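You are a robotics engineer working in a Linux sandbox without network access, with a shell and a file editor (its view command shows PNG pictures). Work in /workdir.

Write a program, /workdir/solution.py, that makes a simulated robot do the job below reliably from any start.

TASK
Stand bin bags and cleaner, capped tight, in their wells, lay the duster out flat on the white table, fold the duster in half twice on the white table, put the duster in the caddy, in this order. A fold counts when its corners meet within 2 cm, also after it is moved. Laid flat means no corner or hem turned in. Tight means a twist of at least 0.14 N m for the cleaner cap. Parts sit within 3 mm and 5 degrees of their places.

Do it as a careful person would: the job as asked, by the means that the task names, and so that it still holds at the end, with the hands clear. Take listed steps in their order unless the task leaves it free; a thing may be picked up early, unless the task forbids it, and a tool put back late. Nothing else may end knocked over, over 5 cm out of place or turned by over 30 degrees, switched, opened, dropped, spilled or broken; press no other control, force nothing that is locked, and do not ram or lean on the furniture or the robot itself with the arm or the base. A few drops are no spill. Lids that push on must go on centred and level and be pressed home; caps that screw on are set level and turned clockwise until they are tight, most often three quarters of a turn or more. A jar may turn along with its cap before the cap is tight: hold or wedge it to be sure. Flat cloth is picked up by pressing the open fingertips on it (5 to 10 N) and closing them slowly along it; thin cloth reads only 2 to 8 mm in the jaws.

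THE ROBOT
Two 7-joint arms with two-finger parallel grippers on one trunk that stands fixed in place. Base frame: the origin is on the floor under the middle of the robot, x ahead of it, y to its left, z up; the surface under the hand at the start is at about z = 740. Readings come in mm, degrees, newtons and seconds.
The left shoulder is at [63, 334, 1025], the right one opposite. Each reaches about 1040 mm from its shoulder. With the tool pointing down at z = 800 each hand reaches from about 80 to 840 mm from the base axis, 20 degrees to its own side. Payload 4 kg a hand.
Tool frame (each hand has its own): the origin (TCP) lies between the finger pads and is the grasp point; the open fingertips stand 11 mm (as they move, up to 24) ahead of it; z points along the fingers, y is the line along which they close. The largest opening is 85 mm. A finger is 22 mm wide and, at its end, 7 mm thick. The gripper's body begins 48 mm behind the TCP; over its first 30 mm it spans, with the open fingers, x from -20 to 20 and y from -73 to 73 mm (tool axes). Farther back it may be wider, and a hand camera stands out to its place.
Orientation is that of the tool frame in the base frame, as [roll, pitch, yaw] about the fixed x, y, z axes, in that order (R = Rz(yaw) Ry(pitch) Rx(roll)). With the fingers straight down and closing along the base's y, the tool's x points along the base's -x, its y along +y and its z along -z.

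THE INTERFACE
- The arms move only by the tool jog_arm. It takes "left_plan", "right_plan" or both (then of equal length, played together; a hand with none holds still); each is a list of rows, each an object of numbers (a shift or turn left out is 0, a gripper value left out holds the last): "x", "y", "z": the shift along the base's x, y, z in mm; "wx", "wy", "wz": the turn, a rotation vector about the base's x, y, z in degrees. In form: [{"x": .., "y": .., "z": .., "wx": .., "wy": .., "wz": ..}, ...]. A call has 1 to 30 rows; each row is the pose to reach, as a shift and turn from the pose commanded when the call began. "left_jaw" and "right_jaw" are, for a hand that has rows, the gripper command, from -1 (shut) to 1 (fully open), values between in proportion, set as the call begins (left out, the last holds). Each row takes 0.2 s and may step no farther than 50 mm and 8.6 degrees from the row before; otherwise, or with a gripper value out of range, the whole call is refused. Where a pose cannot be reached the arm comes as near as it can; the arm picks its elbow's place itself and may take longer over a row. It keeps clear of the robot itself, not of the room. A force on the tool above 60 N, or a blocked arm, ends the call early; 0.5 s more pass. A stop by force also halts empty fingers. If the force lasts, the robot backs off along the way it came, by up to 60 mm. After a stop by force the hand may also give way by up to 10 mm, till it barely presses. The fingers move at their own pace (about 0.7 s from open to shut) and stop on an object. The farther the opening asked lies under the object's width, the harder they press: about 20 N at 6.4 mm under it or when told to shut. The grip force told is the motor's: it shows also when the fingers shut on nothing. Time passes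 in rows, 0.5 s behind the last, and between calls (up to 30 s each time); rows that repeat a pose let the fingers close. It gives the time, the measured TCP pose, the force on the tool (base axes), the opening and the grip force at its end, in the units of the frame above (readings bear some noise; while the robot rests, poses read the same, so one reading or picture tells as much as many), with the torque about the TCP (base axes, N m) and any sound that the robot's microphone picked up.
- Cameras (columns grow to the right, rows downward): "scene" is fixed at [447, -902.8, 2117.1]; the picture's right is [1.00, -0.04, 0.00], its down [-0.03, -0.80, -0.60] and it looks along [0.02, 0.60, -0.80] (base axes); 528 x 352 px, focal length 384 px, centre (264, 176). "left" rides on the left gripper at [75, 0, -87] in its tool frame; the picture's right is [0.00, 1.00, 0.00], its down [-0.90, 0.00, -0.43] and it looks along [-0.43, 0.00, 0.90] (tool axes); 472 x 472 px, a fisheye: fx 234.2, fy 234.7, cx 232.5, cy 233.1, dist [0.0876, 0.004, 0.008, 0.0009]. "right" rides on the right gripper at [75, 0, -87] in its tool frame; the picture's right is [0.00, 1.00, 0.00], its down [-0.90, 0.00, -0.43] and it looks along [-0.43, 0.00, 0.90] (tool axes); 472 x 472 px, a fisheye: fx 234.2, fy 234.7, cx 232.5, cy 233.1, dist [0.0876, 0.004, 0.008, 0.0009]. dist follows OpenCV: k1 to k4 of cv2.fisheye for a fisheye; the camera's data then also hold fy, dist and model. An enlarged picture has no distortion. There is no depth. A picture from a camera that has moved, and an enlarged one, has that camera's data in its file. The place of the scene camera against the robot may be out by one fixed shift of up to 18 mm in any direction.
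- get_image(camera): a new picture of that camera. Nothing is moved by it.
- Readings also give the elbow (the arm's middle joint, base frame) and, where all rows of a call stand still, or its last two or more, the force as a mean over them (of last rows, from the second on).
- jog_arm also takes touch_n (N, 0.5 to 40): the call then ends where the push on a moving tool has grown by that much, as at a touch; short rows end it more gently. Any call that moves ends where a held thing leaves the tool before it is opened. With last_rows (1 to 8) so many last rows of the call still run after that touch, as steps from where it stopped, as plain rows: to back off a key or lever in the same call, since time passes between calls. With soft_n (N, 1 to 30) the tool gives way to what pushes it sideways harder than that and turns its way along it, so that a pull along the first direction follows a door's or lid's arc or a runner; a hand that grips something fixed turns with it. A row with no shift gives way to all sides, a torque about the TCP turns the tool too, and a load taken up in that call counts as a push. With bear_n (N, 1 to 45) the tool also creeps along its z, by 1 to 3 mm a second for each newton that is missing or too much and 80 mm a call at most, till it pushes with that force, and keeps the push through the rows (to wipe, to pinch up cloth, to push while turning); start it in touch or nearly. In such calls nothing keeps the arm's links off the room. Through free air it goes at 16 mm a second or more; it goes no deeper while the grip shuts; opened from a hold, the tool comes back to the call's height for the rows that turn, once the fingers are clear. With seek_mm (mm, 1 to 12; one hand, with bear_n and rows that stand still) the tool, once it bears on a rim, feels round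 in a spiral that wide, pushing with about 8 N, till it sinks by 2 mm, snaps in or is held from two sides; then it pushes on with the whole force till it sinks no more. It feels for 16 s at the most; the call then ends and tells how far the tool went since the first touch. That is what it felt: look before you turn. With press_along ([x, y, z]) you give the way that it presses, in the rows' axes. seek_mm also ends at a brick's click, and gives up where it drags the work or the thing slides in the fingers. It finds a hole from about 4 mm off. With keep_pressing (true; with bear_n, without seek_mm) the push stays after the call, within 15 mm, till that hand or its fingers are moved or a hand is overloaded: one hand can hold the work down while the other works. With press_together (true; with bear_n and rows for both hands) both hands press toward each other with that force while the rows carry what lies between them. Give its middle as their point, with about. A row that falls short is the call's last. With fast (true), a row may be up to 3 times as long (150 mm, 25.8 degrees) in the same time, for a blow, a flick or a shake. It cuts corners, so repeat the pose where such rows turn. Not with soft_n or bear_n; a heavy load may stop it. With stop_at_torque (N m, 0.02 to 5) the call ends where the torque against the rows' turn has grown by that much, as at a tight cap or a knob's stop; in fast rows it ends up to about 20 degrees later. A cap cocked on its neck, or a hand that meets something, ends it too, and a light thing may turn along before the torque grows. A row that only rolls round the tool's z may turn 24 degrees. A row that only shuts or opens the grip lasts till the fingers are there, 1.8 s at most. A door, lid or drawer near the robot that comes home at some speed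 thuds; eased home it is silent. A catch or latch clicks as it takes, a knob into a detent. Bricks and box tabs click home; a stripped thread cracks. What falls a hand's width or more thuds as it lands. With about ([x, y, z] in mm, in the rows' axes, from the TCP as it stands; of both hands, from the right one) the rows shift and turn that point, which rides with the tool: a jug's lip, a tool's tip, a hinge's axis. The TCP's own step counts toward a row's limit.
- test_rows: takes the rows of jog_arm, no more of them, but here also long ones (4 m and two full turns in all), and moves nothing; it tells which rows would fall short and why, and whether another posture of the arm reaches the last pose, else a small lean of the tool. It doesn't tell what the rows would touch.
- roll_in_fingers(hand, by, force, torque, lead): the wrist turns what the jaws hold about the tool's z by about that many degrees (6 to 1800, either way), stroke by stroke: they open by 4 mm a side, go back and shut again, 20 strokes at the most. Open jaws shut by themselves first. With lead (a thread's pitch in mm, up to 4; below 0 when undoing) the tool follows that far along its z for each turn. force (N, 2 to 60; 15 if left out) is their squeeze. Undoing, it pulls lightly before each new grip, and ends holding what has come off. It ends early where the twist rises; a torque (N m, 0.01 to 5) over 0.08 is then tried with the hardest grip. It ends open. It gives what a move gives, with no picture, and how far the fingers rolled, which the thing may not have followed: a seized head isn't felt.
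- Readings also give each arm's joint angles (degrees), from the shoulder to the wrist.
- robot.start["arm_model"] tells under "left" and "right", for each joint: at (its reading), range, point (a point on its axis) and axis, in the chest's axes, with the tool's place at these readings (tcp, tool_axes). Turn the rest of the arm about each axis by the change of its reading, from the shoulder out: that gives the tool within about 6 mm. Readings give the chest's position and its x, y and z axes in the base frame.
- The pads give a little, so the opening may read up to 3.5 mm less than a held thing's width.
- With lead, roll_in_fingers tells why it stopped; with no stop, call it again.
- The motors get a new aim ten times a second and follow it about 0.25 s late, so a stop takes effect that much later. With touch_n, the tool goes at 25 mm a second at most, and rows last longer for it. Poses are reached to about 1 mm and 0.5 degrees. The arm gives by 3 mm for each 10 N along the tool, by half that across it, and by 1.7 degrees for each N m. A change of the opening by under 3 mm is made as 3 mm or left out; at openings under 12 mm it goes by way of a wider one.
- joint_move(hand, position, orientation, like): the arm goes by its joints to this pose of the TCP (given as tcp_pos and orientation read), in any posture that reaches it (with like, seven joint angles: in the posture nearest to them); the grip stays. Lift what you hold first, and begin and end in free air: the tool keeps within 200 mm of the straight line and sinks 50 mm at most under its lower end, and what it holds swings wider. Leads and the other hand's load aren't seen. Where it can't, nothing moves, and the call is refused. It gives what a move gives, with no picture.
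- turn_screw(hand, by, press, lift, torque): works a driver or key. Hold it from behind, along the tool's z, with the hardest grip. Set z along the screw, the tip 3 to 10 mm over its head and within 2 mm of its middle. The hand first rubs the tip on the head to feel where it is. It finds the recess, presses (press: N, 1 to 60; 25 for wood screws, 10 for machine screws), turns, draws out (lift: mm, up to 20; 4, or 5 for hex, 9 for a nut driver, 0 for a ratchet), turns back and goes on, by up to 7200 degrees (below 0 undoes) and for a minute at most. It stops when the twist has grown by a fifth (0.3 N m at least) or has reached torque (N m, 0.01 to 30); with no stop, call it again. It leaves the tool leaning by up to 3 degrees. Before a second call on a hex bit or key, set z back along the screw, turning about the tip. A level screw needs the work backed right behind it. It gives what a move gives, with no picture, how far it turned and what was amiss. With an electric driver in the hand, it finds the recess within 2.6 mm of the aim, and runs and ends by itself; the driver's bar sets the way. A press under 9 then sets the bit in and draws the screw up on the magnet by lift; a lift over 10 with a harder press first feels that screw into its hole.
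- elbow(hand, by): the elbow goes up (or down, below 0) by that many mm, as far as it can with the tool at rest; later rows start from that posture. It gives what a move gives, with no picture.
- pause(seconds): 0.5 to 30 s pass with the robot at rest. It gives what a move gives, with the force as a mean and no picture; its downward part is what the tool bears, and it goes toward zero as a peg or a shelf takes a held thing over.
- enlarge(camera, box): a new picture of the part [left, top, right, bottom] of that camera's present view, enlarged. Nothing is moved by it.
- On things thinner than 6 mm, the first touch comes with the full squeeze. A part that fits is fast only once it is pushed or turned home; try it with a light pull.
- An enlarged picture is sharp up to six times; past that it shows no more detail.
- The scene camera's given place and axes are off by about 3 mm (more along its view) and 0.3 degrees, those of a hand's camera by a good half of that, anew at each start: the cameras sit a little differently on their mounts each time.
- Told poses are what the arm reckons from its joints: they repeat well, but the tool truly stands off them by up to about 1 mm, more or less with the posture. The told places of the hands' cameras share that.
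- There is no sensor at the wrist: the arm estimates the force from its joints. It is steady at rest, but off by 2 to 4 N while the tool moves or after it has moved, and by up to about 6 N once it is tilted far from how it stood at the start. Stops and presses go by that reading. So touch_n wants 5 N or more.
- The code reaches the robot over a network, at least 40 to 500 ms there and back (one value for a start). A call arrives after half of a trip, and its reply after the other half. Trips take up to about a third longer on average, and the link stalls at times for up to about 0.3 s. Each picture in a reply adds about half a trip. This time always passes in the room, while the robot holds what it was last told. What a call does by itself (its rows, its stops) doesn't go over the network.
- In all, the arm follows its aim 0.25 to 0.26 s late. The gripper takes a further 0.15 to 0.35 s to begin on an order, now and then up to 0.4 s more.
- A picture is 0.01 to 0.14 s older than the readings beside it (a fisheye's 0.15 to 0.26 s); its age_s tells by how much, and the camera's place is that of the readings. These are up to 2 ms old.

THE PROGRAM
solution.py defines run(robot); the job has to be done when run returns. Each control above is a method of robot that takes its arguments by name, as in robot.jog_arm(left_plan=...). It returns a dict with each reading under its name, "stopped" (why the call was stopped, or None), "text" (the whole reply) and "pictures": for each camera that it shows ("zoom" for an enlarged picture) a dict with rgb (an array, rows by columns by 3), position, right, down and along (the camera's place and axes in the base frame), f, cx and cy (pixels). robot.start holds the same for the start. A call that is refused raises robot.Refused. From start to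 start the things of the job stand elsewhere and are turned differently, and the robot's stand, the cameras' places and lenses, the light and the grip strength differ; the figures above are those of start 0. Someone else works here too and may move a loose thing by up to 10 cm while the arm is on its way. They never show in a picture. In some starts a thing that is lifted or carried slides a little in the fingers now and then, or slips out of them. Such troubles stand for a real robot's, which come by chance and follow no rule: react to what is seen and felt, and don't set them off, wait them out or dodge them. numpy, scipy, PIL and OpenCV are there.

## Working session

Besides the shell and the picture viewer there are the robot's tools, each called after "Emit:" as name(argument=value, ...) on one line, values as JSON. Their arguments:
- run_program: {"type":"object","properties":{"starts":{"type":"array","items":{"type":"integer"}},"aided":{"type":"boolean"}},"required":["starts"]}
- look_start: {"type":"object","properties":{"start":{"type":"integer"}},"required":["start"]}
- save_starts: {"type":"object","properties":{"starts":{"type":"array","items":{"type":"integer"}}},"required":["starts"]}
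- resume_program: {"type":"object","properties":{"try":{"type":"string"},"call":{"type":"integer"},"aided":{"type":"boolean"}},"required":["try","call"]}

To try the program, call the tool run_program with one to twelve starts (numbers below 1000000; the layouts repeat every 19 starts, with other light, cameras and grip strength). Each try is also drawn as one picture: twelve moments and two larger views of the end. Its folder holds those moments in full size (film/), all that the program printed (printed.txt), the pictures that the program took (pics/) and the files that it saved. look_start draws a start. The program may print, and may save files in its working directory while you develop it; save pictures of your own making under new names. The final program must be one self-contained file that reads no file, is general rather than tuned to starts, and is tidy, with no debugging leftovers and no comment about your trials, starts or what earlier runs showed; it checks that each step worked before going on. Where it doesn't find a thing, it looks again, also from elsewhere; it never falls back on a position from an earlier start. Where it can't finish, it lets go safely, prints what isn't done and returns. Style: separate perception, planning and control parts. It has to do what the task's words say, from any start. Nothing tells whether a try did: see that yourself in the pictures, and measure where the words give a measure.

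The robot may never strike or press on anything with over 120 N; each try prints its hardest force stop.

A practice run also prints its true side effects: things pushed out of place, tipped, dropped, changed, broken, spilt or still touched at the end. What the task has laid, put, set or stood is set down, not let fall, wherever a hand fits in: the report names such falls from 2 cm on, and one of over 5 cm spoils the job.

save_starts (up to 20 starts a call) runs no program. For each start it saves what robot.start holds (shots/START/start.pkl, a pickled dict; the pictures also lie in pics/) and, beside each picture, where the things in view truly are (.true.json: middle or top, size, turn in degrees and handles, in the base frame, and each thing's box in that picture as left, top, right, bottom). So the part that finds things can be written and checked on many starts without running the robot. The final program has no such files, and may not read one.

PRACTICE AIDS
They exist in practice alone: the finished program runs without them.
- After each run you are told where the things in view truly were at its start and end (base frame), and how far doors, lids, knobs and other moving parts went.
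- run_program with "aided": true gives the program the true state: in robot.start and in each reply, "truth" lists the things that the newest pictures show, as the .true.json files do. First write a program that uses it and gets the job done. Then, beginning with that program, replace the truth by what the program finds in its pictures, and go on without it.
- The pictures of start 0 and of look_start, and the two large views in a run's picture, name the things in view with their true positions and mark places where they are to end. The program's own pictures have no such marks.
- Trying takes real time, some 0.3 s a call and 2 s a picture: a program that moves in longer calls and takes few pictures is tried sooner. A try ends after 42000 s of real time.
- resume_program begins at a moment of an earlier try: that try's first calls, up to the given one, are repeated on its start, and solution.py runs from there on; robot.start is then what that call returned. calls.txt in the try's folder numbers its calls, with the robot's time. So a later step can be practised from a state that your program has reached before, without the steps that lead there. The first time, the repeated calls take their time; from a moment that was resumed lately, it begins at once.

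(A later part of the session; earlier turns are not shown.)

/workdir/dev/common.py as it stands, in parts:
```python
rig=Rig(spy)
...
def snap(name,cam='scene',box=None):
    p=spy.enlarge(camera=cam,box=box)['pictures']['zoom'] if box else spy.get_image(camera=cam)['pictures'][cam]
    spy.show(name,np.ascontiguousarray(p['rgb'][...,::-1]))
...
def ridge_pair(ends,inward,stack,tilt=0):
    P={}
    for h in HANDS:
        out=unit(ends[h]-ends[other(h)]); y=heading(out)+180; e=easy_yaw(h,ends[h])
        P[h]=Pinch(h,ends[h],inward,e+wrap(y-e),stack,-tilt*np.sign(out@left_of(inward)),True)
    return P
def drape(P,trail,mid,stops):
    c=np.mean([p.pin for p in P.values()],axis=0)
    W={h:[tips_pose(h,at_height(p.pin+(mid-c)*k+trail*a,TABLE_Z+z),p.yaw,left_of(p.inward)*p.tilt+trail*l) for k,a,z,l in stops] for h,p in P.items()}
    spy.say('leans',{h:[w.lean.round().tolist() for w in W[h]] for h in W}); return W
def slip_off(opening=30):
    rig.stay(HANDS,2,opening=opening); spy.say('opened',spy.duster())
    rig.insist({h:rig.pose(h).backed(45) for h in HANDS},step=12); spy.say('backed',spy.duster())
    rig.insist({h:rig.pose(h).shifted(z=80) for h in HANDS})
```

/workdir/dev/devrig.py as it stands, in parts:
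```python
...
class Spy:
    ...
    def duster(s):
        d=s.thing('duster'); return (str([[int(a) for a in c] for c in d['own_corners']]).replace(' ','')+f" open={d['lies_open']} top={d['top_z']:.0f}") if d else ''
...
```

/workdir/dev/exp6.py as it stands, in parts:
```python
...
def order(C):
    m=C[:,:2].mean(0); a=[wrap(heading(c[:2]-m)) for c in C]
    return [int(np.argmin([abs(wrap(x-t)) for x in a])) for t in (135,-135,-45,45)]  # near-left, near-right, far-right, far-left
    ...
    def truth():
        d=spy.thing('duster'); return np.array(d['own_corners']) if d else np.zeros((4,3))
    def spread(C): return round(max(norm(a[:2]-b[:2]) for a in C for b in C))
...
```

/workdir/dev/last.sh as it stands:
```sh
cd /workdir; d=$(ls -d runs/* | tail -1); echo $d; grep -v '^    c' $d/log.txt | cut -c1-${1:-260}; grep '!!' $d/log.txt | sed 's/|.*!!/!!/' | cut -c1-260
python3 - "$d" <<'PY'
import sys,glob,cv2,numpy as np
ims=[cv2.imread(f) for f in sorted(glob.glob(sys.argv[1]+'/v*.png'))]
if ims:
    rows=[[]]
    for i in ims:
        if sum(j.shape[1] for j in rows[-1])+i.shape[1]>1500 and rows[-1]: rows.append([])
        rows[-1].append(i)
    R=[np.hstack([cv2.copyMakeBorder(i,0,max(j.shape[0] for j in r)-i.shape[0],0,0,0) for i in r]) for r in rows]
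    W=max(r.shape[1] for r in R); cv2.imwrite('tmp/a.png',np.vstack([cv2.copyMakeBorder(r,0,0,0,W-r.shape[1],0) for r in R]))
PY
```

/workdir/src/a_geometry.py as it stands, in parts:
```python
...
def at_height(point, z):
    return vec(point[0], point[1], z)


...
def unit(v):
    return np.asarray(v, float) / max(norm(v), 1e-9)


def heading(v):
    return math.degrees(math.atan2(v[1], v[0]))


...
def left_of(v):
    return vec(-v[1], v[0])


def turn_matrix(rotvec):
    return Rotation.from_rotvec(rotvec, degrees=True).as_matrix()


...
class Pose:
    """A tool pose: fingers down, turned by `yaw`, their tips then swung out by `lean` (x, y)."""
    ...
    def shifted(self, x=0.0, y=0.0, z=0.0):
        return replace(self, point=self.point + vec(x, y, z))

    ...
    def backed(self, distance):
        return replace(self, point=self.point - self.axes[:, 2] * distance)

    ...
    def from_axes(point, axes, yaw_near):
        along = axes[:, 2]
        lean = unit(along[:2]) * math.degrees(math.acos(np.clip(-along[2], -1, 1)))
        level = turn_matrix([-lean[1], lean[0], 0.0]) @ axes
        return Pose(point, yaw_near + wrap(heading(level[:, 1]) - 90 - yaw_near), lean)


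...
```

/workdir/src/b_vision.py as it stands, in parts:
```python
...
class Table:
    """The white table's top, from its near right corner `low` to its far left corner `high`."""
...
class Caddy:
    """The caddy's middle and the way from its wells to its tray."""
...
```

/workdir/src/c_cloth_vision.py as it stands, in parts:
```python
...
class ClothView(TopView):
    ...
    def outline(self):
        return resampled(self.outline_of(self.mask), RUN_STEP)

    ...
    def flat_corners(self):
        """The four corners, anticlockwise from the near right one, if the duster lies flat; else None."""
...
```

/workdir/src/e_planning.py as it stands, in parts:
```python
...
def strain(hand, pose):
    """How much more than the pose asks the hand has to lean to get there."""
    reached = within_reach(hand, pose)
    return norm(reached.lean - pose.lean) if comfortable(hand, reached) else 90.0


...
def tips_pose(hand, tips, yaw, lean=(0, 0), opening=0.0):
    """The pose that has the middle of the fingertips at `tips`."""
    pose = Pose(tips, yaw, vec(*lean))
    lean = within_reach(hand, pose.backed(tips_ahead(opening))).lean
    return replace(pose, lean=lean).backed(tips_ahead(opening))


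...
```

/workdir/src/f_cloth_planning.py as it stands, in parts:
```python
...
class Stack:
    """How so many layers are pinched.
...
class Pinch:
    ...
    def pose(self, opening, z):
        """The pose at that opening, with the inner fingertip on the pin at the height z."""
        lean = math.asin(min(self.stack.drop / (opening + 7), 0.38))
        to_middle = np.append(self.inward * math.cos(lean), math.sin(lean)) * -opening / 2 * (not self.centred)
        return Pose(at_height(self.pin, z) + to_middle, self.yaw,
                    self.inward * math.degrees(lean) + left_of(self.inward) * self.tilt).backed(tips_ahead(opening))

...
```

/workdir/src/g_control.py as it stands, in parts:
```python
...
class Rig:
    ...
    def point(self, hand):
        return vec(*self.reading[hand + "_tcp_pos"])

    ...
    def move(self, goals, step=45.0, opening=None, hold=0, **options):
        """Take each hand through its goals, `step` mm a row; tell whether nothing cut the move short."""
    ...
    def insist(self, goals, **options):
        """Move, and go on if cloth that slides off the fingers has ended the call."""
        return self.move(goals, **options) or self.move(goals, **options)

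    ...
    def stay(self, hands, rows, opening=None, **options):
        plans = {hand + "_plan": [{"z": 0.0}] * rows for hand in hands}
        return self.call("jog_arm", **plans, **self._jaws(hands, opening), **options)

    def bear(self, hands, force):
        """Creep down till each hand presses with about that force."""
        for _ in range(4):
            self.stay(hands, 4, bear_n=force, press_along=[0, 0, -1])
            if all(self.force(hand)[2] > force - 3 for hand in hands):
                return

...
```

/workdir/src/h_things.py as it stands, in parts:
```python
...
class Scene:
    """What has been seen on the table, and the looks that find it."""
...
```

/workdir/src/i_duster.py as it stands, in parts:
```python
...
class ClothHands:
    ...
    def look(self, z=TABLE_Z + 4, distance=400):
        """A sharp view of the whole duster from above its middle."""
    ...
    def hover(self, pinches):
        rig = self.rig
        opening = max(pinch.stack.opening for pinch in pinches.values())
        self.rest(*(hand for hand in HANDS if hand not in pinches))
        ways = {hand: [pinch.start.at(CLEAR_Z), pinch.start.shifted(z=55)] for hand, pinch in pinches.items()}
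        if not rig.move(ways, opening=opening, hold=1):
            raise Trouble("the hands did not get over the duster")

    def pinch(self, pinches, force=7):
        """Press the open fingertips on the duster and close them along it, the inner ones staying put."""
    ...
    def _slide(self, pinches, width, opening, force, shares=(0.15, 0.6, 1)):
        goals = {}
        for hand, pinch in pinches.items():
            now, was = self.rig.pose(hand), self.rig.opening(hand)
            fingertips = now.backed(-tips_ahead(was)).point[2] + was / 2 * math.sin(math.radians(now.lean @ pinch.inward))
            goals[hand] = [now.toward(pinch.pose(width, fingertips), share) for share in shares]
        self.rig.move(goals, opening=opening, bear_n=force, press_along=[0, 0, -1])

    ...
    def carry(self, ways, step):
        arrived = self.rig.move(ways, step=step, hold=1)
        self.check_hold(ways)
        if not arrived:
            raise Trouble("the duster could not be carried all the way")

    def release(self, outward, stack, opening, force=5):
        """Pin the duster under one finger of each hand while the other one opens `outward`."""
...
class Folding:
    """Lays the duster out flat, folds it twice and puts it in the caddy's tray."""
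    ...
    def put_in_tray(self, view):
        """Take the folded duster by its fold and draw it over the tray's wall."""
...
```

View /workdir/tmp/a.png

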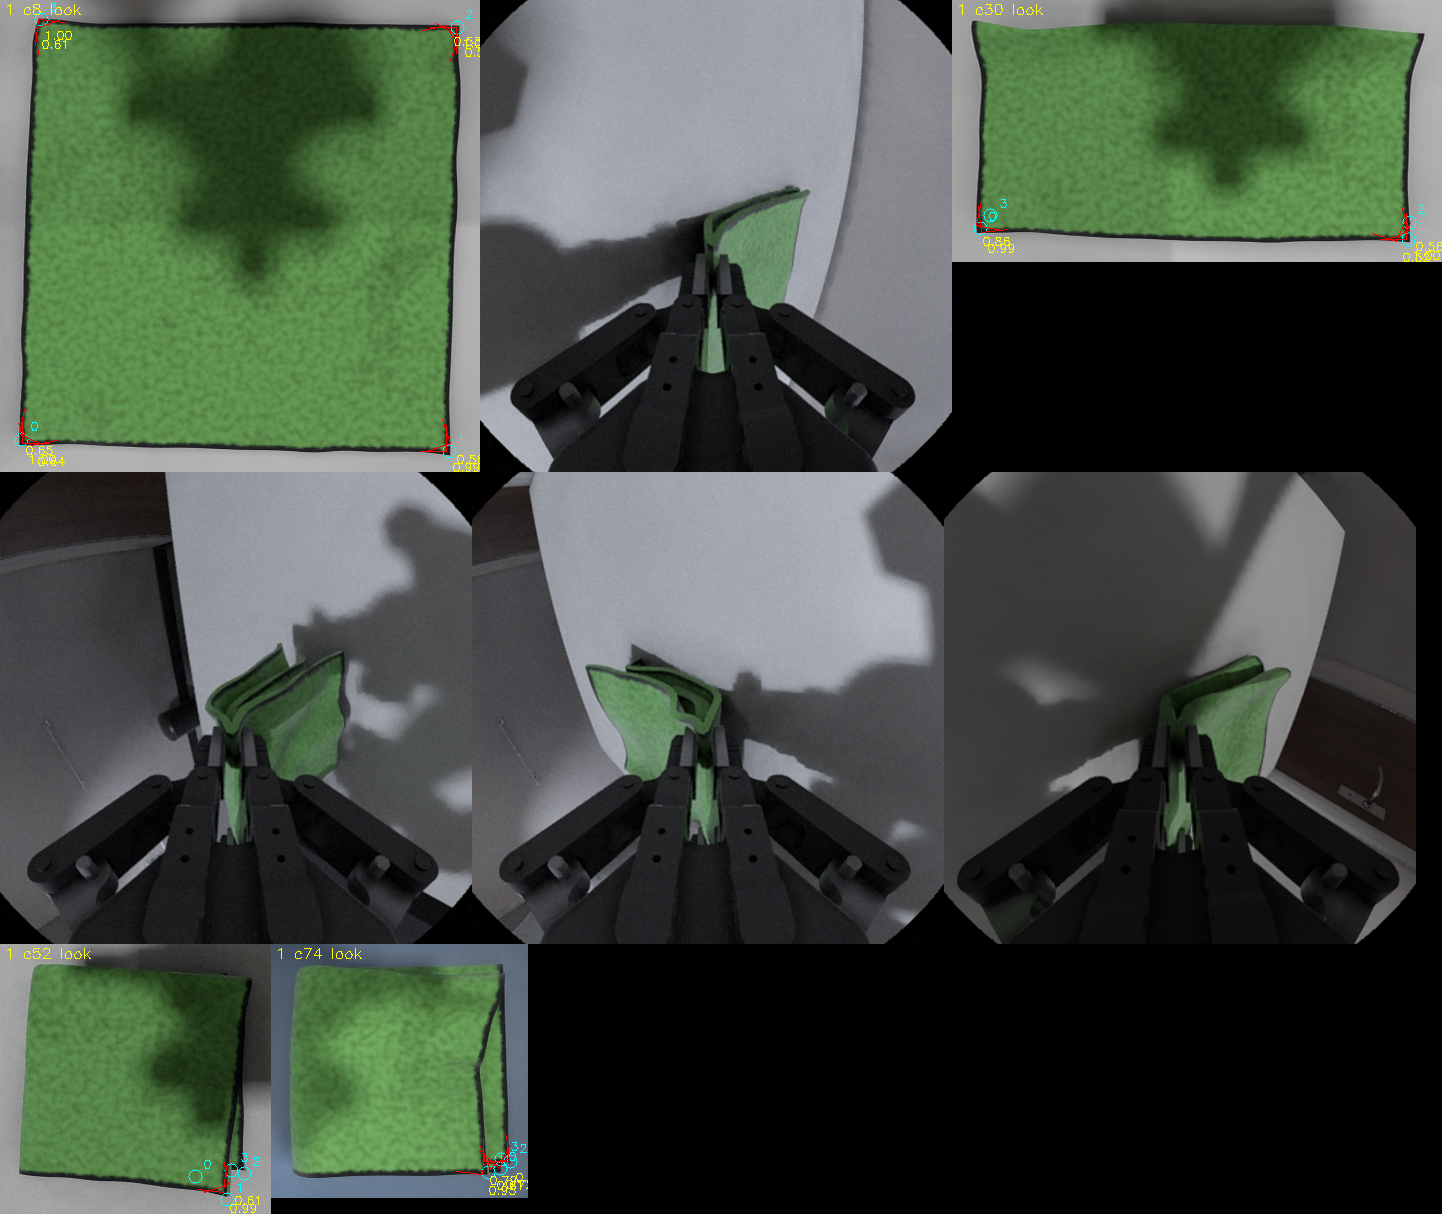

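```bash
cd /workdir && grep -E '^    c(5[3-9]|6[0-9]) ' runs/041_start1/log.txt | sed -E 's/ tz=[^ ]*//; s/ g=[^ ]* j=\[[^]]*\]//; s/press_along=\[0, 0, -1\]//' | cut -c1-260; echo; grep -E '^    c(2[0-6]|49|5[0-6]) ' runs/040_start1/log.txt | sed -E 's/ tz=[^ ]*//g; s/ g=[^ ]* j=\[[^]]*\]//g; s/press_along=\[0, 0, -1\]//; s/\|r .*#/#/' | cut -c1-260
```

```text
    c53 t=435.8 jog_arm left_jaw=1.0 |l n=1 p=[415.0,159.7,998.6] f=[0.2,0.2,-1.0] o=85.3 # [[565,203,743],[570,218,788],[555,230,781],[556,225,765]] open=0.27 top=788
    c54 t=439.4 joint_move hand=left |l n=0 p=[400.0,539.9,1050.2] f=[-0.6,-2.0,-1.4] o=85.3 # [[565,203,743],[570,218,788],[555,230,781],[556,225,765]] open=0.27 top=788
    c55 t=443.5 jog_arm right_jaw=0.36 |r n=16 p=[494.3,100.5,826.1] f=[-2.9,-0.1,0.0] o=58.3 # [[565,203,743],[570,218,788],[555,230,781],[556,225,765]] open=0.27 top=788
    c56 t=445.0 jog_arm  |r n=3 p=[495.1,99.5,772.0] f=[-3.9,-0.1,0.4] o=58.3 # [[564,205,743],[569,218,789],[554,229,783],[555,225,766]] open=0.27 top=789
    c57 t=446.8 jog_arm bear_n=8  |r n=4 p=[495.8,100.3,766.3] f=[-4.6,-1.4,8.4] o=58.7 # [[564,205,743],[569,216,790],[554,229,784],[556,224,767]] open=0.27 top=790
    c58 t=448.3 jog_arm right_jaw=0.03 bear_n=8  |r n=3 p=[496.5,105.9,768.6] f=[-4.3,-3.2,10.4] o=41.8 # [[567,220,743],[575,219,767],[559,233,760],[560,225,747]] open=0.27 top=780
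    c59 t=449.8 jog_arm right_jaw=-0.3 bear_n=8  |r n=3 p=[496.2,108.3,769.4] f=[-4.1,-2.9,8.7] o=28.4 # [[568,216,743],[576,215,768],[561,230,760],[561,222,747]] open=0.26 top=779
    c60 t=451.6 jog_arm right_jaw=-1.0 bear_n=8  |r n=3 p=[496.6,119.5,775.5] f=[-1.2,1.8,11.6] o=10.1 # [[569,222,743],[571,223,770],[560,237,760],[560,229,746]] open=0.24 top=785
    c61 t=452.9 jog_arm  |r n=2 p=[495.0,120.4,778.8] f=[-1.2,-1.4,2.8] o=9.4 # [[569,221,743],[572,221,769],[561,236,760],[561,228,747]] open=0.24 top=787
    c62 t=459.8 jog_arm  |r n=30 p=[519.4,-347.0,789.0] f=[-2.5,2.6,-0.2] o=8.6 # [[587,-249,747],[586,-256,773],[578,-243,768],[579,-248,753]] open=0.22 top=798
    c63 t=461.7 jog_arm  |r n=5 p=[519.1,-367.4,786.1] f=[-1.0,1.9,0.9] o=8.6 # [[587,-249,747],[582,-258,774],[578,-244,767],[579,-248,753]] open=0.24 top=795
    c64 t=463.4 jog_arm bear_n=7  |r n=4 p=[519.5,-367.5,784.7] f=[-2.1,1.3,7.0] o=8.6 # [[587,-249,747],[582,-258,774],[578,-244,766],[579,-248,753]] open=0.24 top=793
    c65 t=465.3 jog_arm right_jaw=-0.28 bear_n=7  |r n=3 p=[520.0,-375.9,776.8] f=[-2.8,2.9,1.2] o=31.3 # [[587,-249,747],[584,-261,774],[578,-244,766],[579,-249,753]] open=0.26 top=783
    c66 t=467.4 jog_arm right_jaw=0.07 bear_n=7  |r n=3 p=[520.2,-380.4,772.7] f=[-1.9,5.5,7.2] o=46.4 # [[587,-249,747],[584,-260,774],[578,-244,766],[579,-249,753]] open=0.27 top=783
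    c67 t=469.7 jog_arm right_jaw=0.41 bear_n=7  |r n=3 p=[520.3,-387.9,769.6] f=[-2.4,8.1,10.1] o=61.6 # [[587,-250,747],[584,-261,774],[578,-245,766],[579,-249,753]] open=0.27 top=784
    c68 t=471.1 jog_arm  |r n=2 p=[518.2,-392.5,779.2] f=[-2.1,-1.0,-2.3] o=60.5 # [[587,-250,747],[584,-264,774],[578,-247,766],[579,-250,753]] open=0.26 top=783
    c69 t=472.5 jog_arm  |r n=3 p=[518.1,-392.8,839.7] f=[-2.7,-0.4,-1.6] o=60.5 # [[587,-250,747],[584,-264,774],[578,-247,766],[579,-250,753]] open=0.26 top=783

    c20 t=358.1 jog_arm  |l n=7 p=[483.1,132.9,776.8] f=[0.2,-0.8,0.3] o=4.3 # [[608,-143,746],[614,154,750],[598,157,750],[595,-137,743]] open=0.51 top=769
    c21 t=359.9 jog_arm bear_n=5  |l n=4 p=[482.7,133.0,772.6] f=[-1.7,-0.2,3.2] o=4.3 # [[607,-143,746],[614,154,750],[598,157,750],[595,-137,743]] open=0.5 top=765
    c22 t=361.9 jog_arm left_jaw=-0.44 right_jaw=-0.44 bear_n=5  |l n=3 p=[473.1,133.7,770.6] f=[1.4,-0.5,2.6] o=24.5 # [[609,-142,747],[614,154,752],[601,157,750],[598,-136,743]] open=0.52 top=760
    c23 t=363.9 jog_arm left_jaw=-0.01 right_jaw=-0.01 bear_n=5  |l n=3 p=[464.9,132.9,767.8] f=[1.3,-0.9,3.9] o=42.8 # [[607,-143,748],[615,153,753],[603,157,750],[597,-136,743]] open=0.52 top=760
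    c24 t=365.9 jog_arm left_jaw=0.41 right_jaw=0.41 bear_n=5  |l n=3 p=[455.7,133.1,764.2] f=[2.0,-0.2,4.3] o=61.2 # [[607,-143,748],[615,153,753],[603,156,750],[597,-136,743]] open=0.53 top=760
    c25 t=367.1 jog_arm  |l n=2 p=[454.1,133.0,776.7] f=[-1.4,-0.5,-1.5] o=60.8 # [[604,-144,747],[613,153,752],[601,156,749],[594,-137,743]] open=0.53 top=766
    c26 t=368.7 jog_arm  |l n=3 p=[453.6,133.1,836.8] f=[-0.8,-0.8,-1.0] o=60.8 # [[605,-144,747],[613,153,752],[601,156,749],[594,-137,743]] open=0.52 top=774
    c50 t=417.1 jog_arm  |l n=6 p=[595.1,-24.1,786.6] f=[-1.3,0.2,1.6] o=7.6 # [[613,84,743],[617,94,755],[603,100,759],[603,97,743]] open=0.23 top=782
    c51 t=418.8 jog_arm bear_n=5  |l n=4 p=[595.0,-24.5,785.3] f=[-0.9,0.9,3.7] o=7.6 # [[613,84,743],[618,93,755],[603,100,759],[603,97,743]] open=0.22 top=782
    c52 t=420.7 jog_arm left_jaw=-0.37 right_jaw=-0.37 bear_n=5  |l n=3 p=[594.5,-35.8,779.5] f=[-2.2,0.0,0.3] o=26.3 # [[611,90,743],[614,101,755],[600,107,758],[600,104,743]] open=0.26 top=782
    c53 t=422.6 jog_arm left_jaw=0.02 right_jaw=0.02 bear_n=5  |l n=3 p=[595.4,-43.8,771.7] f=[-1.4,1.7,3.7] o=43.9 # [[613,90,743],[616,101,755],[601,108,758],[601,105,743]] open=0.26 top=782
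    c54 t=424.5 jog_arm left_jaw=0.41 right_jaw=0.41 bear_n=5  |l n=3 p=[593.8,-50.9,768.3] f=[-1.3,2.1,5.2] o=60.5 # [[613,90,744],[617,100,756],[603,107,760],[603,105,743]] open=0.26 top=772
    c55 t=425.9 jog_arm  |l n=2 p=[592.5,-52.3,778.7] f=[-1.4,-0.5,-1.6] o=60.1 # [[613,89,744],[617,100,756],[603,107,759],[603,104,743]] open=0.27 top=772
    c56 t=427.4 jog_arm  |l n=3 p=[593.3,-52.4,839.9] f=[-1.1,-0.1,-2.0] o=60.1 # [[613,89,744],[617,100,756],[602,107,760],[603,104,743]] open=0.28 top=772
```

```bash
cd /workdir && cat >> dev/common.py <<'EOF'
def iron(P,trail,low,opening=30,first=10,last=22,force=6):
    T={h:rig.pose(h).backed(-24).point for h in P}
    rig.stay(HANDS,2,opening=opening)
    rig.insist({h:rig.pose(h).shifted(*(-trail*22),26) for h in HANDS},step=12); spy.say('backed',spy.duster())
    Q=lambda h,a,z: tips_pose(h,at_height(T[h][:2]-trail*a,TABLE_Z+z),P[h].yaw,left_of(P[h].inward)*P[h].tilt)
    rig.insist({h:[rig.pose(h).shifted(z=30),Q(h,first,low+50)] for h in HANDS},opening=0)
    rig.move({h:[Q(h,first,low+26),Q(h,(first+2*last)/3,low+10),Q(h,last,low)] for h in HANDS},step=8); spy.say('down',spy.duster())
    rig.bear(HANDS,force); spy.say('pressed',[rig.point(h)[2]-24-TABLE_Z for h in HANDS],spy.duster()); snap('pressed','left')
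    rig.insist({h:[rig.pose(h).shifted(z=20),rig.pose(h).shifted(z=80)] for h in HANDS},step=[10,40]); spy.say('ironed',spy.duster())
EOF
cat > tmp/trials.py <<'EOF'
exec(open('/workdir/dev/common.py').read())
sc=Scene(rig); sc.table=Table(vec(250,-662),vec(830,538)); sc.caddy=Caddy(vec(521,-371),vec(0,1))
fo=Folding(rig,sc); hands=fo.hands; hands.centre=vec(460,-30)
c=hands.look().flat_corners(); ids=order(truth())
left=unit(c[3]+c[2]-c[0]-c[1]); ahead=-left_of(left)
P=ridge_pair({'left':(c[2]+c[3])/2-left*25,'right':(c[0]+c[1])/2+left*25},ahead,Stack(1,40,0,6))
hands.hover(P); hands.pinch(P); mid=vec(515,10)
hands.carry(drape(P,ahead,mid,[(0,0,80,0),(0.5,0,160,10),(1,110,155,40)]),step=25)
hands.carry(drape(P,ahead,mid,[(1,100,125,40),(1,0,50,40),(1,-55,16,40)]),step=20)
iron(P,ahead,12)
hands.centre=mid
v=hands.look(z=TABLE_Z+9,distance=330); C=truth()[ids]; spy.say('FOLD1',(C[0]-C[3]).round(),(C[1]-C[2]).round())
o=v.outline(); mid=(o.min(0)+o.max(0))/2; half=(o.max(0)-o.min(0))[0]/2-22
P=ridge_pair({'left':mid+ahead*half,'right':mid-ahead*half},left,Stack(2,50,0,12),tilt=8)
hands.hover(P); hands.pinch(P,force=8)
mid=vec(490,160)
hands.carry(drape(P,left,mid,[(0,0,80,0),(0.5,0,160,10),(1,110,155,40)]),step=25)
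hands.carry(drape(P,left,mid,[(1,100,125,40),(1,0,56,40),(1,-55,22,40)]),step=20)
iron(P,left,22,34); hands.centre=mid
v=hands.look(z=TABLE_Z+16,distance=330); C=truth()[ids]; spy.say('FOLD2',(C-C[3]).round().astype(int).tolist(),spread(C))
fo.put_in_tray(v); v=fo.hands.look(z=TABLE_Z+22,distance=330); C=truth()[ids]; spy.say('TRAY',(C-C[3]).round().astype(int).tolist(),spread(C))
EOF
```

```text
(no output)
```

Emit:
resume_program(try="038_start1", call=152, aided=true)

```text
start 1: the program ran to its end; ended at 492 s after 80 calls; force stops 0; side effects: bag roll on the floor; picture: runs/042_start1/film.png
truly, at the start (base frame, mm): cleaner bottle middle [336.0, -506.0, 810.0], turned 162.0 degrees; bin bag roll middle [316.0, -121.0, 800.0], turned 118.0 degrees; cleaner cap middle [328.0, -226.0, 750.0], turned -66.0 degrees; duster middle [457.0, 269.0, 761.0], its own corners [[342.0, 227.0, 769.0], [453.0, 182.0, 748.0], [472.0, 230.0, 788.0], [485.0, 421.0, 743.0]], 31% lying open; white table top [540.0, -60.0, 740.0], turned -90.0 degrees; caddy top [520.0, -330.0, 744.0], turned -90.0 degrees; rag middle [471.0, -829.0, 752.0], its own corners [[425.0, -764.0, 743.0], [420.0, -775.0, 749.0], [398.0, -780.0, 743.0], [413.0, -769.0, 758.0]], 31% lying open; order thirteen bag middle [660.0, -800.0, 868.0], turned -87.0 degrees; order fifteen bag middle [660.0, -925.0, 868.0], turned -85.0 degrees
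truly, at the end (base frame, mm): cleaner bottle middle [336.0, -506.0, 810.0], turned 162.0 degrees; cleaner cap middle [328.0, -226.0, 750.0], turned -66.0 degrees; duster middle [523.0, -323.0, 757.0], its own corners [[601.0, -255.0, 748.0], [585.0, -261.0, 774.0], [581.0, -243.0, 765.0], [589.0, -249.0, 751.0]], 27% lying open; white table top [540.0, -60.0, 740.0], turned -90.0 degrees; caddy top [520.0, -330.0, 744.0], turned -90.0 degrees; caddy middle [520.0, -370.0, 762.0], turned -90.0 degrees
```

```bash
cd /workdir && sh dev/last.sh 220 | grep -v leans
```

```text
runs/042_start1
[8 t=328 r=10] look area 1.05 runs [302, 300, 300, 294] corners 8 [[608,-184,744],[614,113,750],[319,121,743],[314,-171,743]] open=1.0 top=750
[15 t=348 r=64] pinch {'left': ([468.0, 92.0], -1, 269, 1, 4.0), 'right': ([463.0, -152.0], -1, 89, 1, 4.0)} [[588,-184,743],[596,112,749],[343,121,743],[336,-173,743]] open=0.88 top=770
[16 t=352 r=89] carry  [[621,-144,766],[646,150,767],[626,155,763],[616,-137,761]] open=0.11 top=909
[17 t=357 r=125] carry  [[588,-144,749],[595,153,756],[584,156,751],[580,-138,743]] open=0.51 top=769
[19 t=361 r=139] backed [[588,-144,749],[594,154,756],[583,157,751],[580,-138,743]] open=0.51 top=785
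[21 t=366 r=150] down [[588,-144,749],[594,153,756],[583,157,751],[580,-138,743]] open=0.53 top=759
[23 t=369 r=164] pressed [np.float64(0.0), np.float64(3.1000000000000227)] [[587,-144,748],[595,153,756],[583,157,751],[580,-138,743]] open=0.53 top=756
[25 t=372 r=173] ironed [[587,-144,749],[594,153,756],[583,156,751],[580,-138,743]] open=0.54 top=757
[33 t=387 r=190] look area 0.54 runs [302, 154, 152, 110, 42] corners 3 [[587,-144,749],[594,153,756],[583,156,751],[580,-138,743]] open=0.54 top=757
[33 t=387 r=190] FOLD1 [-11.   3.  -5.] [-7.  6. -6.]
[40 t=407 r=261] pinch {'left': ([576.0, 6.0], 89, 179, 2, 8.3), 'right': ([461.0, 8.0], 89, 359, 2, 7.6)} [[596,-113,749],[597,129,756],[587,135,751],[588,-112,744]] open=0.45 top=773
[41 t=411 r=293] carry  [[568,251,765],[565,301,781],[553,285,760],[556,259,760]] open=0.12 top=912
[42 t=415 r=316] carry  [[569,213,743],[564,236,766],[556,242,753],[560,230,743]] open=0.26 top=779
[44 t=419 r=331] backed [[569,215,743],[563,237,766],[555,243,753],[559,232,743]] open=0.28 top=775
[46 t=426 r=341] down [[569,214,743],[564,233,767],[556,241,754],[559,231,743]] open=0.28 top=778
[48 t=429 r=356] pressed [np.float64(5.0), np.float64(3.2000000000000455)] [[569,215,744],[563,226,769],[554,242,754],[558,232,743]] open=0.27 top=782
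[50 t=431 r=368] ironed [[567,218,744],[562,229,769],[553,245,754],[557,235,743]] open=0.28 top=780
[57 t=444 r=382] look area 0.27 runs [144, 138] corners 3 [[567,218,744],[562,229,769],[553,245,754],[557,235,743]] open=0.28 top=780
[57 t=444 r=382] FOLD2 [[-9, 16, -15], [-5, 6, -26], [5, -11, -25], [0, 0, 0]] 30
[67 t=466 r=452] pinch {'right': ([487.0, 134.0], 89, 179, 4, 10.1)} [[566,221,744],[558,230,770],[551,246,755],[555,238,743]] open=0.24 top=790
[69 t=475 r=519] carry  [[600,-254,748],[589,-260,774],[584,-243,766],[589,-248,751]] open=0.24 top=794
[75 t=486 r=584] release  [[601,-255,748],[585,-261,774],[581,-243,765],[589,-249,751]] open=0.27 top=791
[80 t=490 r=590] look area 0.26 runs [140, 130] corners 6 [[601,-255,748],[585,-261,774],[581,-243,765],[589,-249,751]] open=0.27 top=791
[80 t=490 r=590] TRAY [[-4, 18, -9], [4, 12, -23], [16, 6, -26], [0, 0, 0]] 23
```

View /workdir/tmp/a.png

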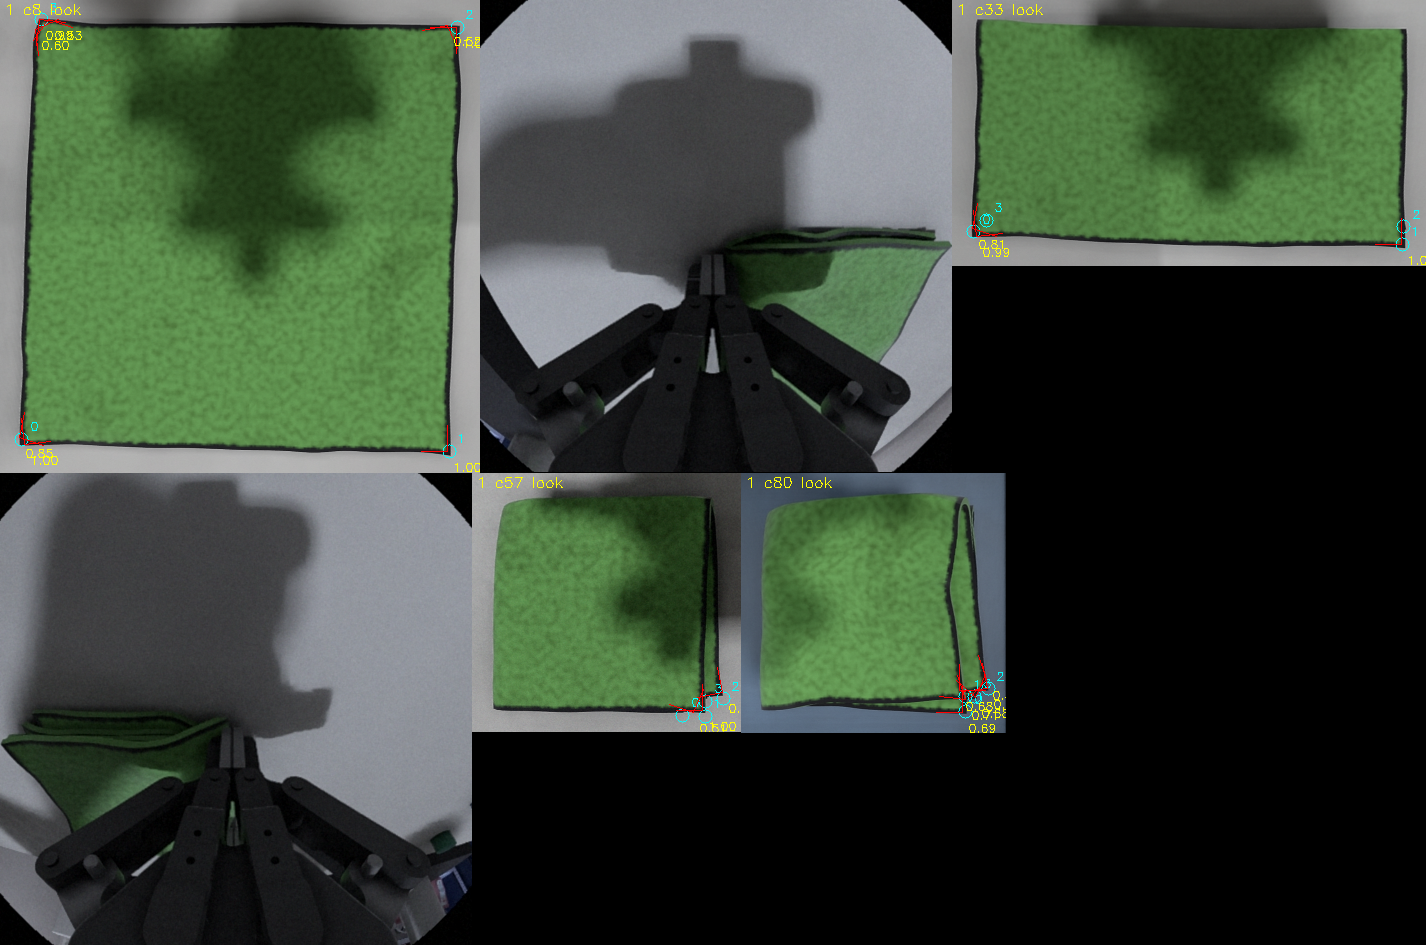

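```bash
cd /workdir && cat >> dev/common.py <<'EOF'
def drape2(P,mid,stops,turn):
    """stops: (share of shift and turn, x ahead of mid, z, lean)"""
    c=np.mean([p.pin for p in P.values()],axis=0); W={}
    for h,p in P.items():
        W[h]=[]
        for k,a,z,l in stops:
            R=turn_matrix([0,0,turn*k])[:2,:2]; out=unit(R@(p.pin-c))
            pose=tips_pose(h,at_height(c+(mid-c)*k+R@(p.pin-c)+vec(a,0),TABLE_Z+z),p.yaw+turn*k,-out*abs(p.tilt))
            ax=turn_matrix([0,-l,0])@pose.axes
            tips=pose.backed(-24).point
            W[h].append(Pose.from_axes(tips-24*ax[:,2],ax,pose.yaw))
    spy.say('leans',{h:[(w.lean.round().tolist(),round(strain(h,w))) for w in W[h]] for h in W}); return W
EOF
cat > tmp/trials.py <<'EOF'
exec(open('/workdir/dev/common.py').read())
sc=Scene(rig); sc.table=Table(vec(250,-662),vec(830,538)); sc.caddy=Caddy(vec(521,-371),vec(0,1))
fo=Folding(rig,sc); hands=fo.hands; hands.centre=vec(460,-30)
c=hands.look().flat_corners(); ids=order(truth())
left=unit(c[3]+c[2]-c[0]-c[1]); ahead=-left_of(left)
P=ridge_pair({'left':(c[2]+c[3])/2-left*25,'right':(c[0]+c[1])/2+left*25},ahead,Stack(1,40,0,6))
hands.hover(P); hands.pinch(P); mid=vec(540,0)
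hands.carry(drape2(P,mid,[(0,0,80,0),(0.5,0,160,10),(1,150,150,65)],90-heading(left)),step=25); snap('hung','left')
hands.carry(drape2(P,mid,[(1,150,120,65),(1,110,95,65),(1,50,60,65),(1,0,36,65)],90-heading(left)),step=20); snap('laid','left')
slip_off(26)
hands.centre=mid+vec(50,0)
v=hands.look(z=TABLE_Z+9,distance=330); C=truth()[ids]; spy.say('FOLD1',(C[0]-C[3]).round(),(C[1]-C[2]).round())
o=v.outline(); mid=(o.min(0)+o.max(0))/2; half=(o.max(0)-o.min(0))[0]/2-22
P=ridge_pair({'left':mid+vec(half,0),'right':mid-vec(half,0)},vec(0,1),Stack(2,50,0,12),tilt=8)
hands.hover(P); hands.pinch(P,force=8)
mid=vec(540,0)
hands.carry(drape2(P,mid,[(0,0,80,0),(0,0,160,0),(0.33,0,160,0),(0.67,0,160,0),(1,50,160,10),(1,150,150,65)],90),step=25); snap('hung','left')
hands.carry(drape2(P,mid,[(1,150,120,65),(1,110,95,65),(1,50,64,65),(1,0,40,65)],90),step=20); snap('laid','left')
slip_off(32); hands.centre=mid+vec(50,0)
v=hands.look(z=TABLE_Z+16,distance=330); C=truth()[ids]; spy.say('FOLD2',(C-C[3]).round().astype(int).tolist(),spread(C))
fo.put_in_tray(v); v=fo.hands.look(z=TABLE_Z+22,distance=330); C=truth()[ids]; spy.say('TRAY',(C-C[3]).round().astype(int).tolist(),spread(C))
EOF
```

```text
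(no output)
```

Emit:
resume_program(try="038_start1", call=152, aided=true)

```text
start 1: the program ran to its end; ended at 419 s after 41 calls; force stops 0; side effects: bag roll on the floor; cloth green is still touched; picture: runs/043_start1/film.png
truly, at the start (base frame, mm): cleaner bottle middle [336.0, -506.0, 810.0], turned 162.0 degrees; bin bag roll middle [316.0, -121.0, 800.0], turned 118.0 degrees; cleaner cap middle [328.0, -226.0, 750.0], turned -66.0 degrees; duster middle [457.0, 269.0, 761.0], its own corners [[342.0, 227.0, 769.0], [453.0, 182.0, 748.0], [472.0, 230.0, 788.0], [485.0, 421.0, 743.0]], 31% lying open; white table top [540.0, -60.0, 740.0], turned -90.0 degrees; caddy top [520.0, -330.0, 744.0], turned -90.0 degrees; rag middle [471.0, -829.0, 752.0], its own corners [[425.0, -764.0, 743.0], [420.0, -775.0, 749.0], [398.0, -780.0, 743.0], [413.0, -769.0, 758.0]], 31% lying open; order thirteen bag middle [660.0, -800.0, 868.0], turned -87.0 degrees; order fifteen bag middle [660.0, -925.0, 868.0], turned -85.0 degrees
truly, at the end (base frame, mm): cleaner bottle middle [336.0, -506.0, 810.0], turned 162.0 degrees; cleaner cap middle [328.0, -226.0, 750.0], turned -66.0 degrees; duster middle [575.0, 5.0, 839.0], its own corners [[612.0, 68.0, 775.0], [577.0, 86.0, 790.0], [574.0, 73.0, 768.0], [604.0, 56.0, 763.0]], 11% lying open; white table top [540.0, -60.0, 740.0], turned -90.0 degrees; caddy top [520.0, -330.0, 744.0], turned -90.0 degrees; caddy middle [520.0, -370.0, 762.0], turned -90.0 degrees
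```

```bash
cd /workdir && sh dev/last.sh 220
```

```text
runs/043_start1
[8 t=328 r=8] look area 1.05 runs [302, 300, 300, 294] corners 8 [[608,-184,744],[614,113,750],[319,121,743],[314,-171,743]] open=1.0 top=750
[15 t=348 r=57] pinch {'left': ([468.0, 92.0], -1, 269, 1, 4.3), 'right': ([463.0, -152.0], -1, 89, 1, 4.3)} [[588,-184,743],[595,113,750],[342,121,743],[336,-174,743]] open=0.89 top=772
[15 t=348 r=57] leans {'left': [([0.0, 0.0], 0), ([10.0, 0.0], 0), ([65.0, 0.0], 0)], 'right': [([0.0, 0.0], 0), ([10.0, 0.0], 0), ([65.0, 0.0], 0)]}
[16 t=353 r=88] carry  [[688,-150,765],[715,142,767],[685,148,758],[684,-147,757]] open=0.14 top=897
[17 t=353 r=90] leans {'left': [([65.0, 0.0], 0), ([65.0, 0.0], 0), ([65.0, 0.0], 0), ([65.0, 0.0], 0)], 'right': [([65.0, 0.0], 0), ([65.0, 0.0], 0), ([65.0, 0.0], 0), ([65.0, 0.0], 0)]}
[18 t=357 r=110] carry  [[665,-153,748],[667,143,757],[656,146,751],[657,-148,743]] open=0.52 top=784
[20 t=359 r=120] opened [[665,-154,748],[666,144,757],[656,146,751],[657,-148,743]] open=0.52 top=782
[21 t=361 r=125] backed [[664,-154,748],[666,143,757],[656,146,751],[657,-148,743]] open=0.53 top=763
[33 t=394 r=153] look area 0.54 runs [302, 154, 154, 92] corners 5 [[664,-154,748],[666,143,757],[656,146,751],[657,-148,743]] open=0.53 top=763
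[33 t=394 r=153] FOLD1 [-10.   3.  -6.] [-7.  6. -5.]
[40 t=414 r=220] pinch {'left': ([648.0, -2.0], 90, 180, 2, 9.7), 'right': ([536.0, -2.0], 90, 360, 2, 7.6)} [[666,-127,748],[673,112,754],[662,123,750],[660,-123,743]] open=0.44 top=774
[40 t=414 r=220] leans {'left': [([-7.0, -0.0], 0), ([-4.0, -2.0], 0), ([-7.0, -4.0], 0), ([-4.0, -7.0], 0), ([10.0, -8.0], 0), ([64.0, -10.0], 0)], 'right': [([8.0, 0.0], 0), ([8.0, 0.0], 0), ([7.0, 4.0], 0), ([4.0, 7.0
[41 t=419 r=249] carry RAISED the duster could not be carried all the way
[41 t=419 r=249] Traceback (most recent call last):
  File "/workdir/dev/exp6.py", line 30, in run
    exec(TRIALS,{**globals(),**locals()})
    ~~~~^^^^^^^^^^^^^^^^^^^^^^^^^^^^^^^^^
  File "<string>", line 17, in <module>
  File "/workdir/dev/exp6.py", line 24, in g
    try: r=f(self,*a,**k)
           ~^^^^^^^^^^^^^
  File "/workdir/src/i_duster.py", line 89, in carry
    raise Trouble("the duster could not be carried all the way")
sol.Trouble: the duster could not be carried all the way

    c22 t=364.4 jog_arm  !! stops so far: 1 | stopped in row 1 (left hand): the arm was blocked (arm near the other arm); the commanded pose is now the measured one # [[664,-154,748],[666,143,757],[656,146,751],[657,-148,743]] open=0.53 top=763
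    c23 t=365.8 jog_arm  !! right hand out of reach, approached as far as the arm can: row 1 (row 1: the arm would meet the other arm; short by 24.0 mm and 0.0 degrees) | stops so far: 1 # [[664,-154,748],[666,143,757],[656,146,751],[657,-148,743]] open=0.53 t
    c24 t=367.8 jog_arm left_jaw=1.0 !! left hand out of reach, approached as far as the arm can: row 3 (row 3: the arm would meet the other arm; short by 24.0 mm and 0.0 degrees) | stops so far: 1 # [[664,-154,748],[666,143,757],[656,146,751],[657,-148,743]] 
    c25 t=368.9 jog_arm left_jaw=1.0 !! left hand out of reach, approached as far as the arm can: row 1 (row 1: the arm would meet the other arm; short by 23.0 mm and 0.0 degrees) | stops so far: 1 # [[664,-154,748],[666,143,757],[656,146,751],[657,-148,743]] 
    c26 t=377.8 joint_move hand=left !! stops so far: 1 # [[664,-154,748],[666,143,757],[656,146,751],[657,-148,743]] open=0.53 top=763
    c27 t=380.6 jog_arm right_jaw=1.0 !! right hand out of reach, approached as far as the arm can: row 1 (row 1: joint 4, 6 at its end (1 is at the shoulder); short by 20.0 mm and 0.0 degrees) | stops so far: 1 # [[664,-154,748],[666,143,757],[656,146,751],[6
    c28 t=381.8 jog_arm right_jaw=1.0 !! right hand out of reach, approached as far as the arm can: row 1 (row 1: joint 4, 6 at its end (1 is at the shoulder); short by 30.0 mm and 0.0 degrees) | stops so far: 1 # [[664,-154,748],[666,143,757],[656,146,751],[6
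    c29 t=392.7 joint_move hand=right !! stops so far: 1 # [[664,-154,748],[666,143,757],[656,146,751],[657,-148,743]] open=0.53 top=763
    c30 t=393.8 jog_arm  !! stops so far: 1 # [[664,-154,748],[666,143,757],[656,146,751],[657,-148,743]] open=0.53 top=763
    c34 t=403.2 jog_arm left_jaw=0.36 right_jaw=0.36 !! stops so far: 1 # [[664,-154,748],[666,143,757],[656,146,751],[657,-148,743]] open=0.53 top=763
    c35 t=404.7 jog_arm  !! stops so far: 1 # [[664,-153,748],[667,143,757],[657,146,751],[657,-148,743]] open=0.53 top=761
    c36 t=406.4 jog_arm bear_n=8 press_along=[0, 0, -1] !! stops so far: 1 # [[664,-153,748],[667,142,757],[658,145,751],[657,-148,743]] open=0.52 top=760
    c37 t=408.4 jog_arm left_jaw=-0.0 right_jaw=-0.0 bear_n=8 press_along=[0, 0, -1] !! stops so far: 1 # [[664,-145,748],[670,132,756],[661,136,751],[658,-140,743]] open=0.49 top=760
    c38 t=410.4 jog_arm left_jaw=-0.36 right_jaw=-0.36 bear_n=8 press_along=[0, 0, -1] !! stops so far: 1 # [[666,-136,748],[668,124,756],[658,128,751],[660,-131,743]] open=0.46 top=766
    c39 t=413.0 jog_arm left_jaw=-1.0 right_jaw=-1.0 bear_n=8 press_along=[0, 0, -1] !! stops so far: 1 # [[665,-132,748],[673,111,754],[662,122,750],[660,-128,743]] open=0.45 top=768
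    c40 t=414.3 jog_arm  !! stops so far: 1 # [[666,-127,748],[673,112,754],[662,123,750],[660,-123,743]] open=0.44 top=774
    c41 t=419.0 jog_arm  !! right hand out of reach, approached as far as the arm can: row 17 (row 17: joint 7 at its end (1 is at the shoulder); short by 3.0 mm and 2.0 degrees) | stops so far: 1 # [[613,67,775],[576,84,789],[574,71,768],[606,54,763]] open=0.
```

View /workdir/tmp/a.png

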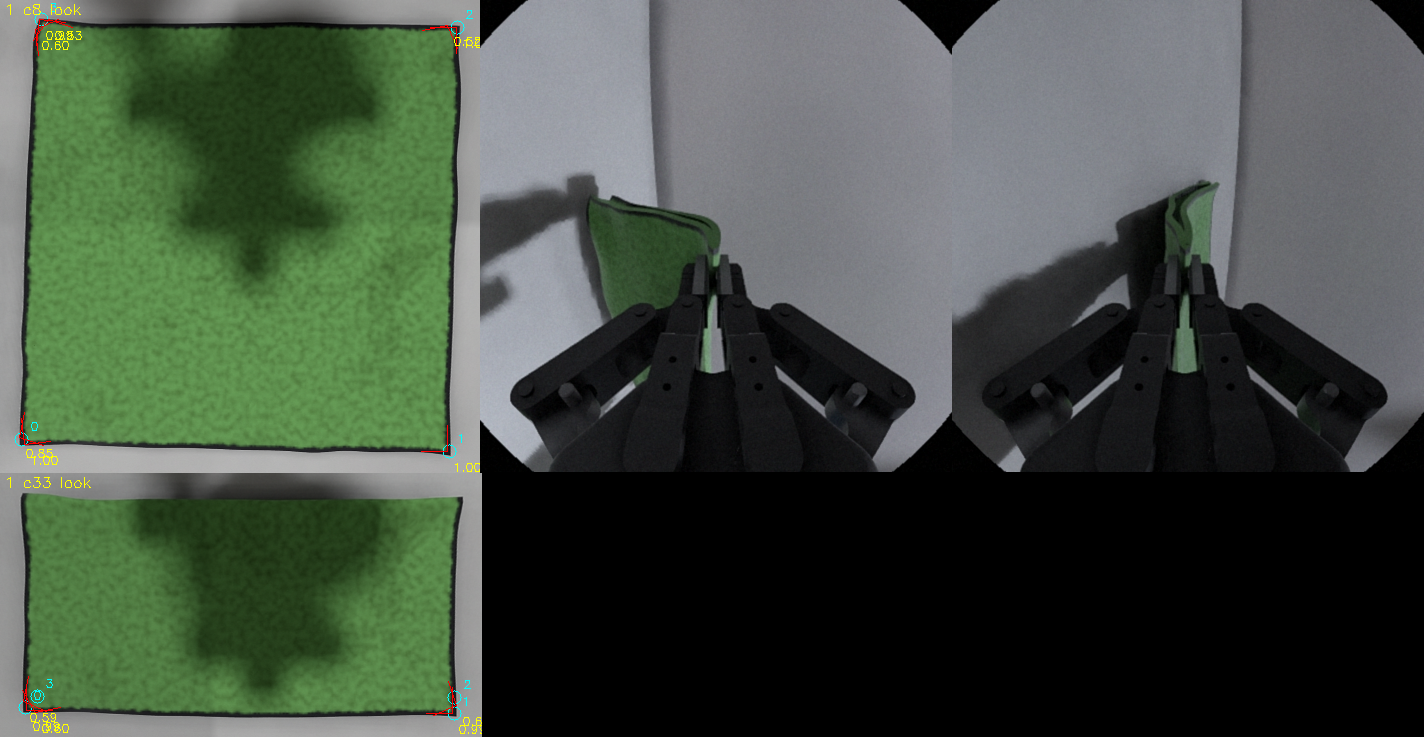

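```bash
cd /workdir && cat >> dev/common.py <<'EOF'
def quiet_drape(P,trail,mid,stops):
    c=np.mean([p.pin for p in P.values()],axis=0)
    return {h:[tips_pose(h,at_height(p.pin+(mid-c)*k+trail*a,TABLE_Z+z),p.yaw,left_of(p.inward)*p.tilt+trail*l) for k,a,z,l in stops] for h,p in P.items()}
def stackup(trail):
    """corners sorted by height: (along trail, across, z) from the mean"""
    C=truth(); C=C[np.argsort(C[:,2])]; m=C.mean(0)
    return [(round((c-m)[:2]@trail),round((c-m)[:2]@left_of(trail)),round(c[2]-740)) for c in C],spread(C)
EOF
cat > tmp/trials.py <<'EOF'
exec(open('/workdir/dev/common.py').read())
sc=Scene(rig); sc.table=Table(vec(250,-662),vec(830,538)); sc.caddy=Caddy(vec(521,-371),vec(0,1))
fo=Folding(rig,sc); hands=fo.hands; hands.centre=vec(460,-30)
c=hands.look().flat_corners(); ids=order(truth())
left=unit(c[3]+c[2]-c[0]-c[1]); ahead=-left_of(left)
P=ridge_pair({'left':(c[2]+c[3])/2-left*12,'right':(c[0]+c[1])/2+left*12},ahead,Stack(1,40,0,6))
hands.hover(P); hands.pinch(P); mid=vec(500,20); T=-ahead
def f1():
    C=truth()[ids]; return (C[0]-C[3]).round(),(C[1]-C[2]).round()
go=lambda stops,step=25: rig.move(quiet_drape(P,T,mid,stops),step=step,hold=1)
go([(0,0,80,0),(0.5,0,160,0)])
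for name,l,le,z in (('l0',0,0,10),('l25',25,25,12),('l25-0',25,0,10)):
    go([(1,110,150,l)],35); go([(1,110,128,l),(1,60,105,l),(1,10,75,l),(1,-30,40,l),(1,-60,z+2,l),(1,-70,z,le)]); spy.say(name,f1()); snap(name,'left')
    if name!='l25-0': go([(1,-20,110,0),(1,0,160,0)],35)
hands.release({h:-T for h in HANDS},SINGLE,50)
hands.centre=mid
v=hands.look(z=TABLE_Z+9,distance=330); spy.say('FOLD1',f1())
o=v.outline(); mid=(o.min(0)+o.max(0))/2; half=(o.max(0)-o.min(0))[0]/2
P=ridge_pair({'left':mid+ahead*(half-20),'right':mid-ahead*(half-14)},left,Stack(2,50,0,12),tilt=6); T=left
hands.hover(P); hands.pinch(P,force=8); mid=vec(500,100)
go([(0,0,80,0),(0.5,0,165,0)]); spy.say('hung',stackup(T)); snap('hung','right')
for name,l,le,z in (('l0',0,0,17),('l40',40,40,20),('l40-0',40,0,17)):
    go([(1,110,155,l)],35); go([(1,110,130,l),(1,60,108,l),(1,10,80,l),(1,-30,46,l),(1,-60,z+2,l),(1,-70,z,le)]); spy.say(name,stackup(T)); snap(name,'right')
    if name!='l40-0': go([(1,-20,110,0),(1,0,165,0)],35)
hands.release({h:-left for h in HANDS},DOUBLE,60); hands.centre=mid
v=hands.look(z=TABLE_Z+16,distance=330); spy.say('FOLD2',stackup(T))
EOF
```

```text
(no output)
```

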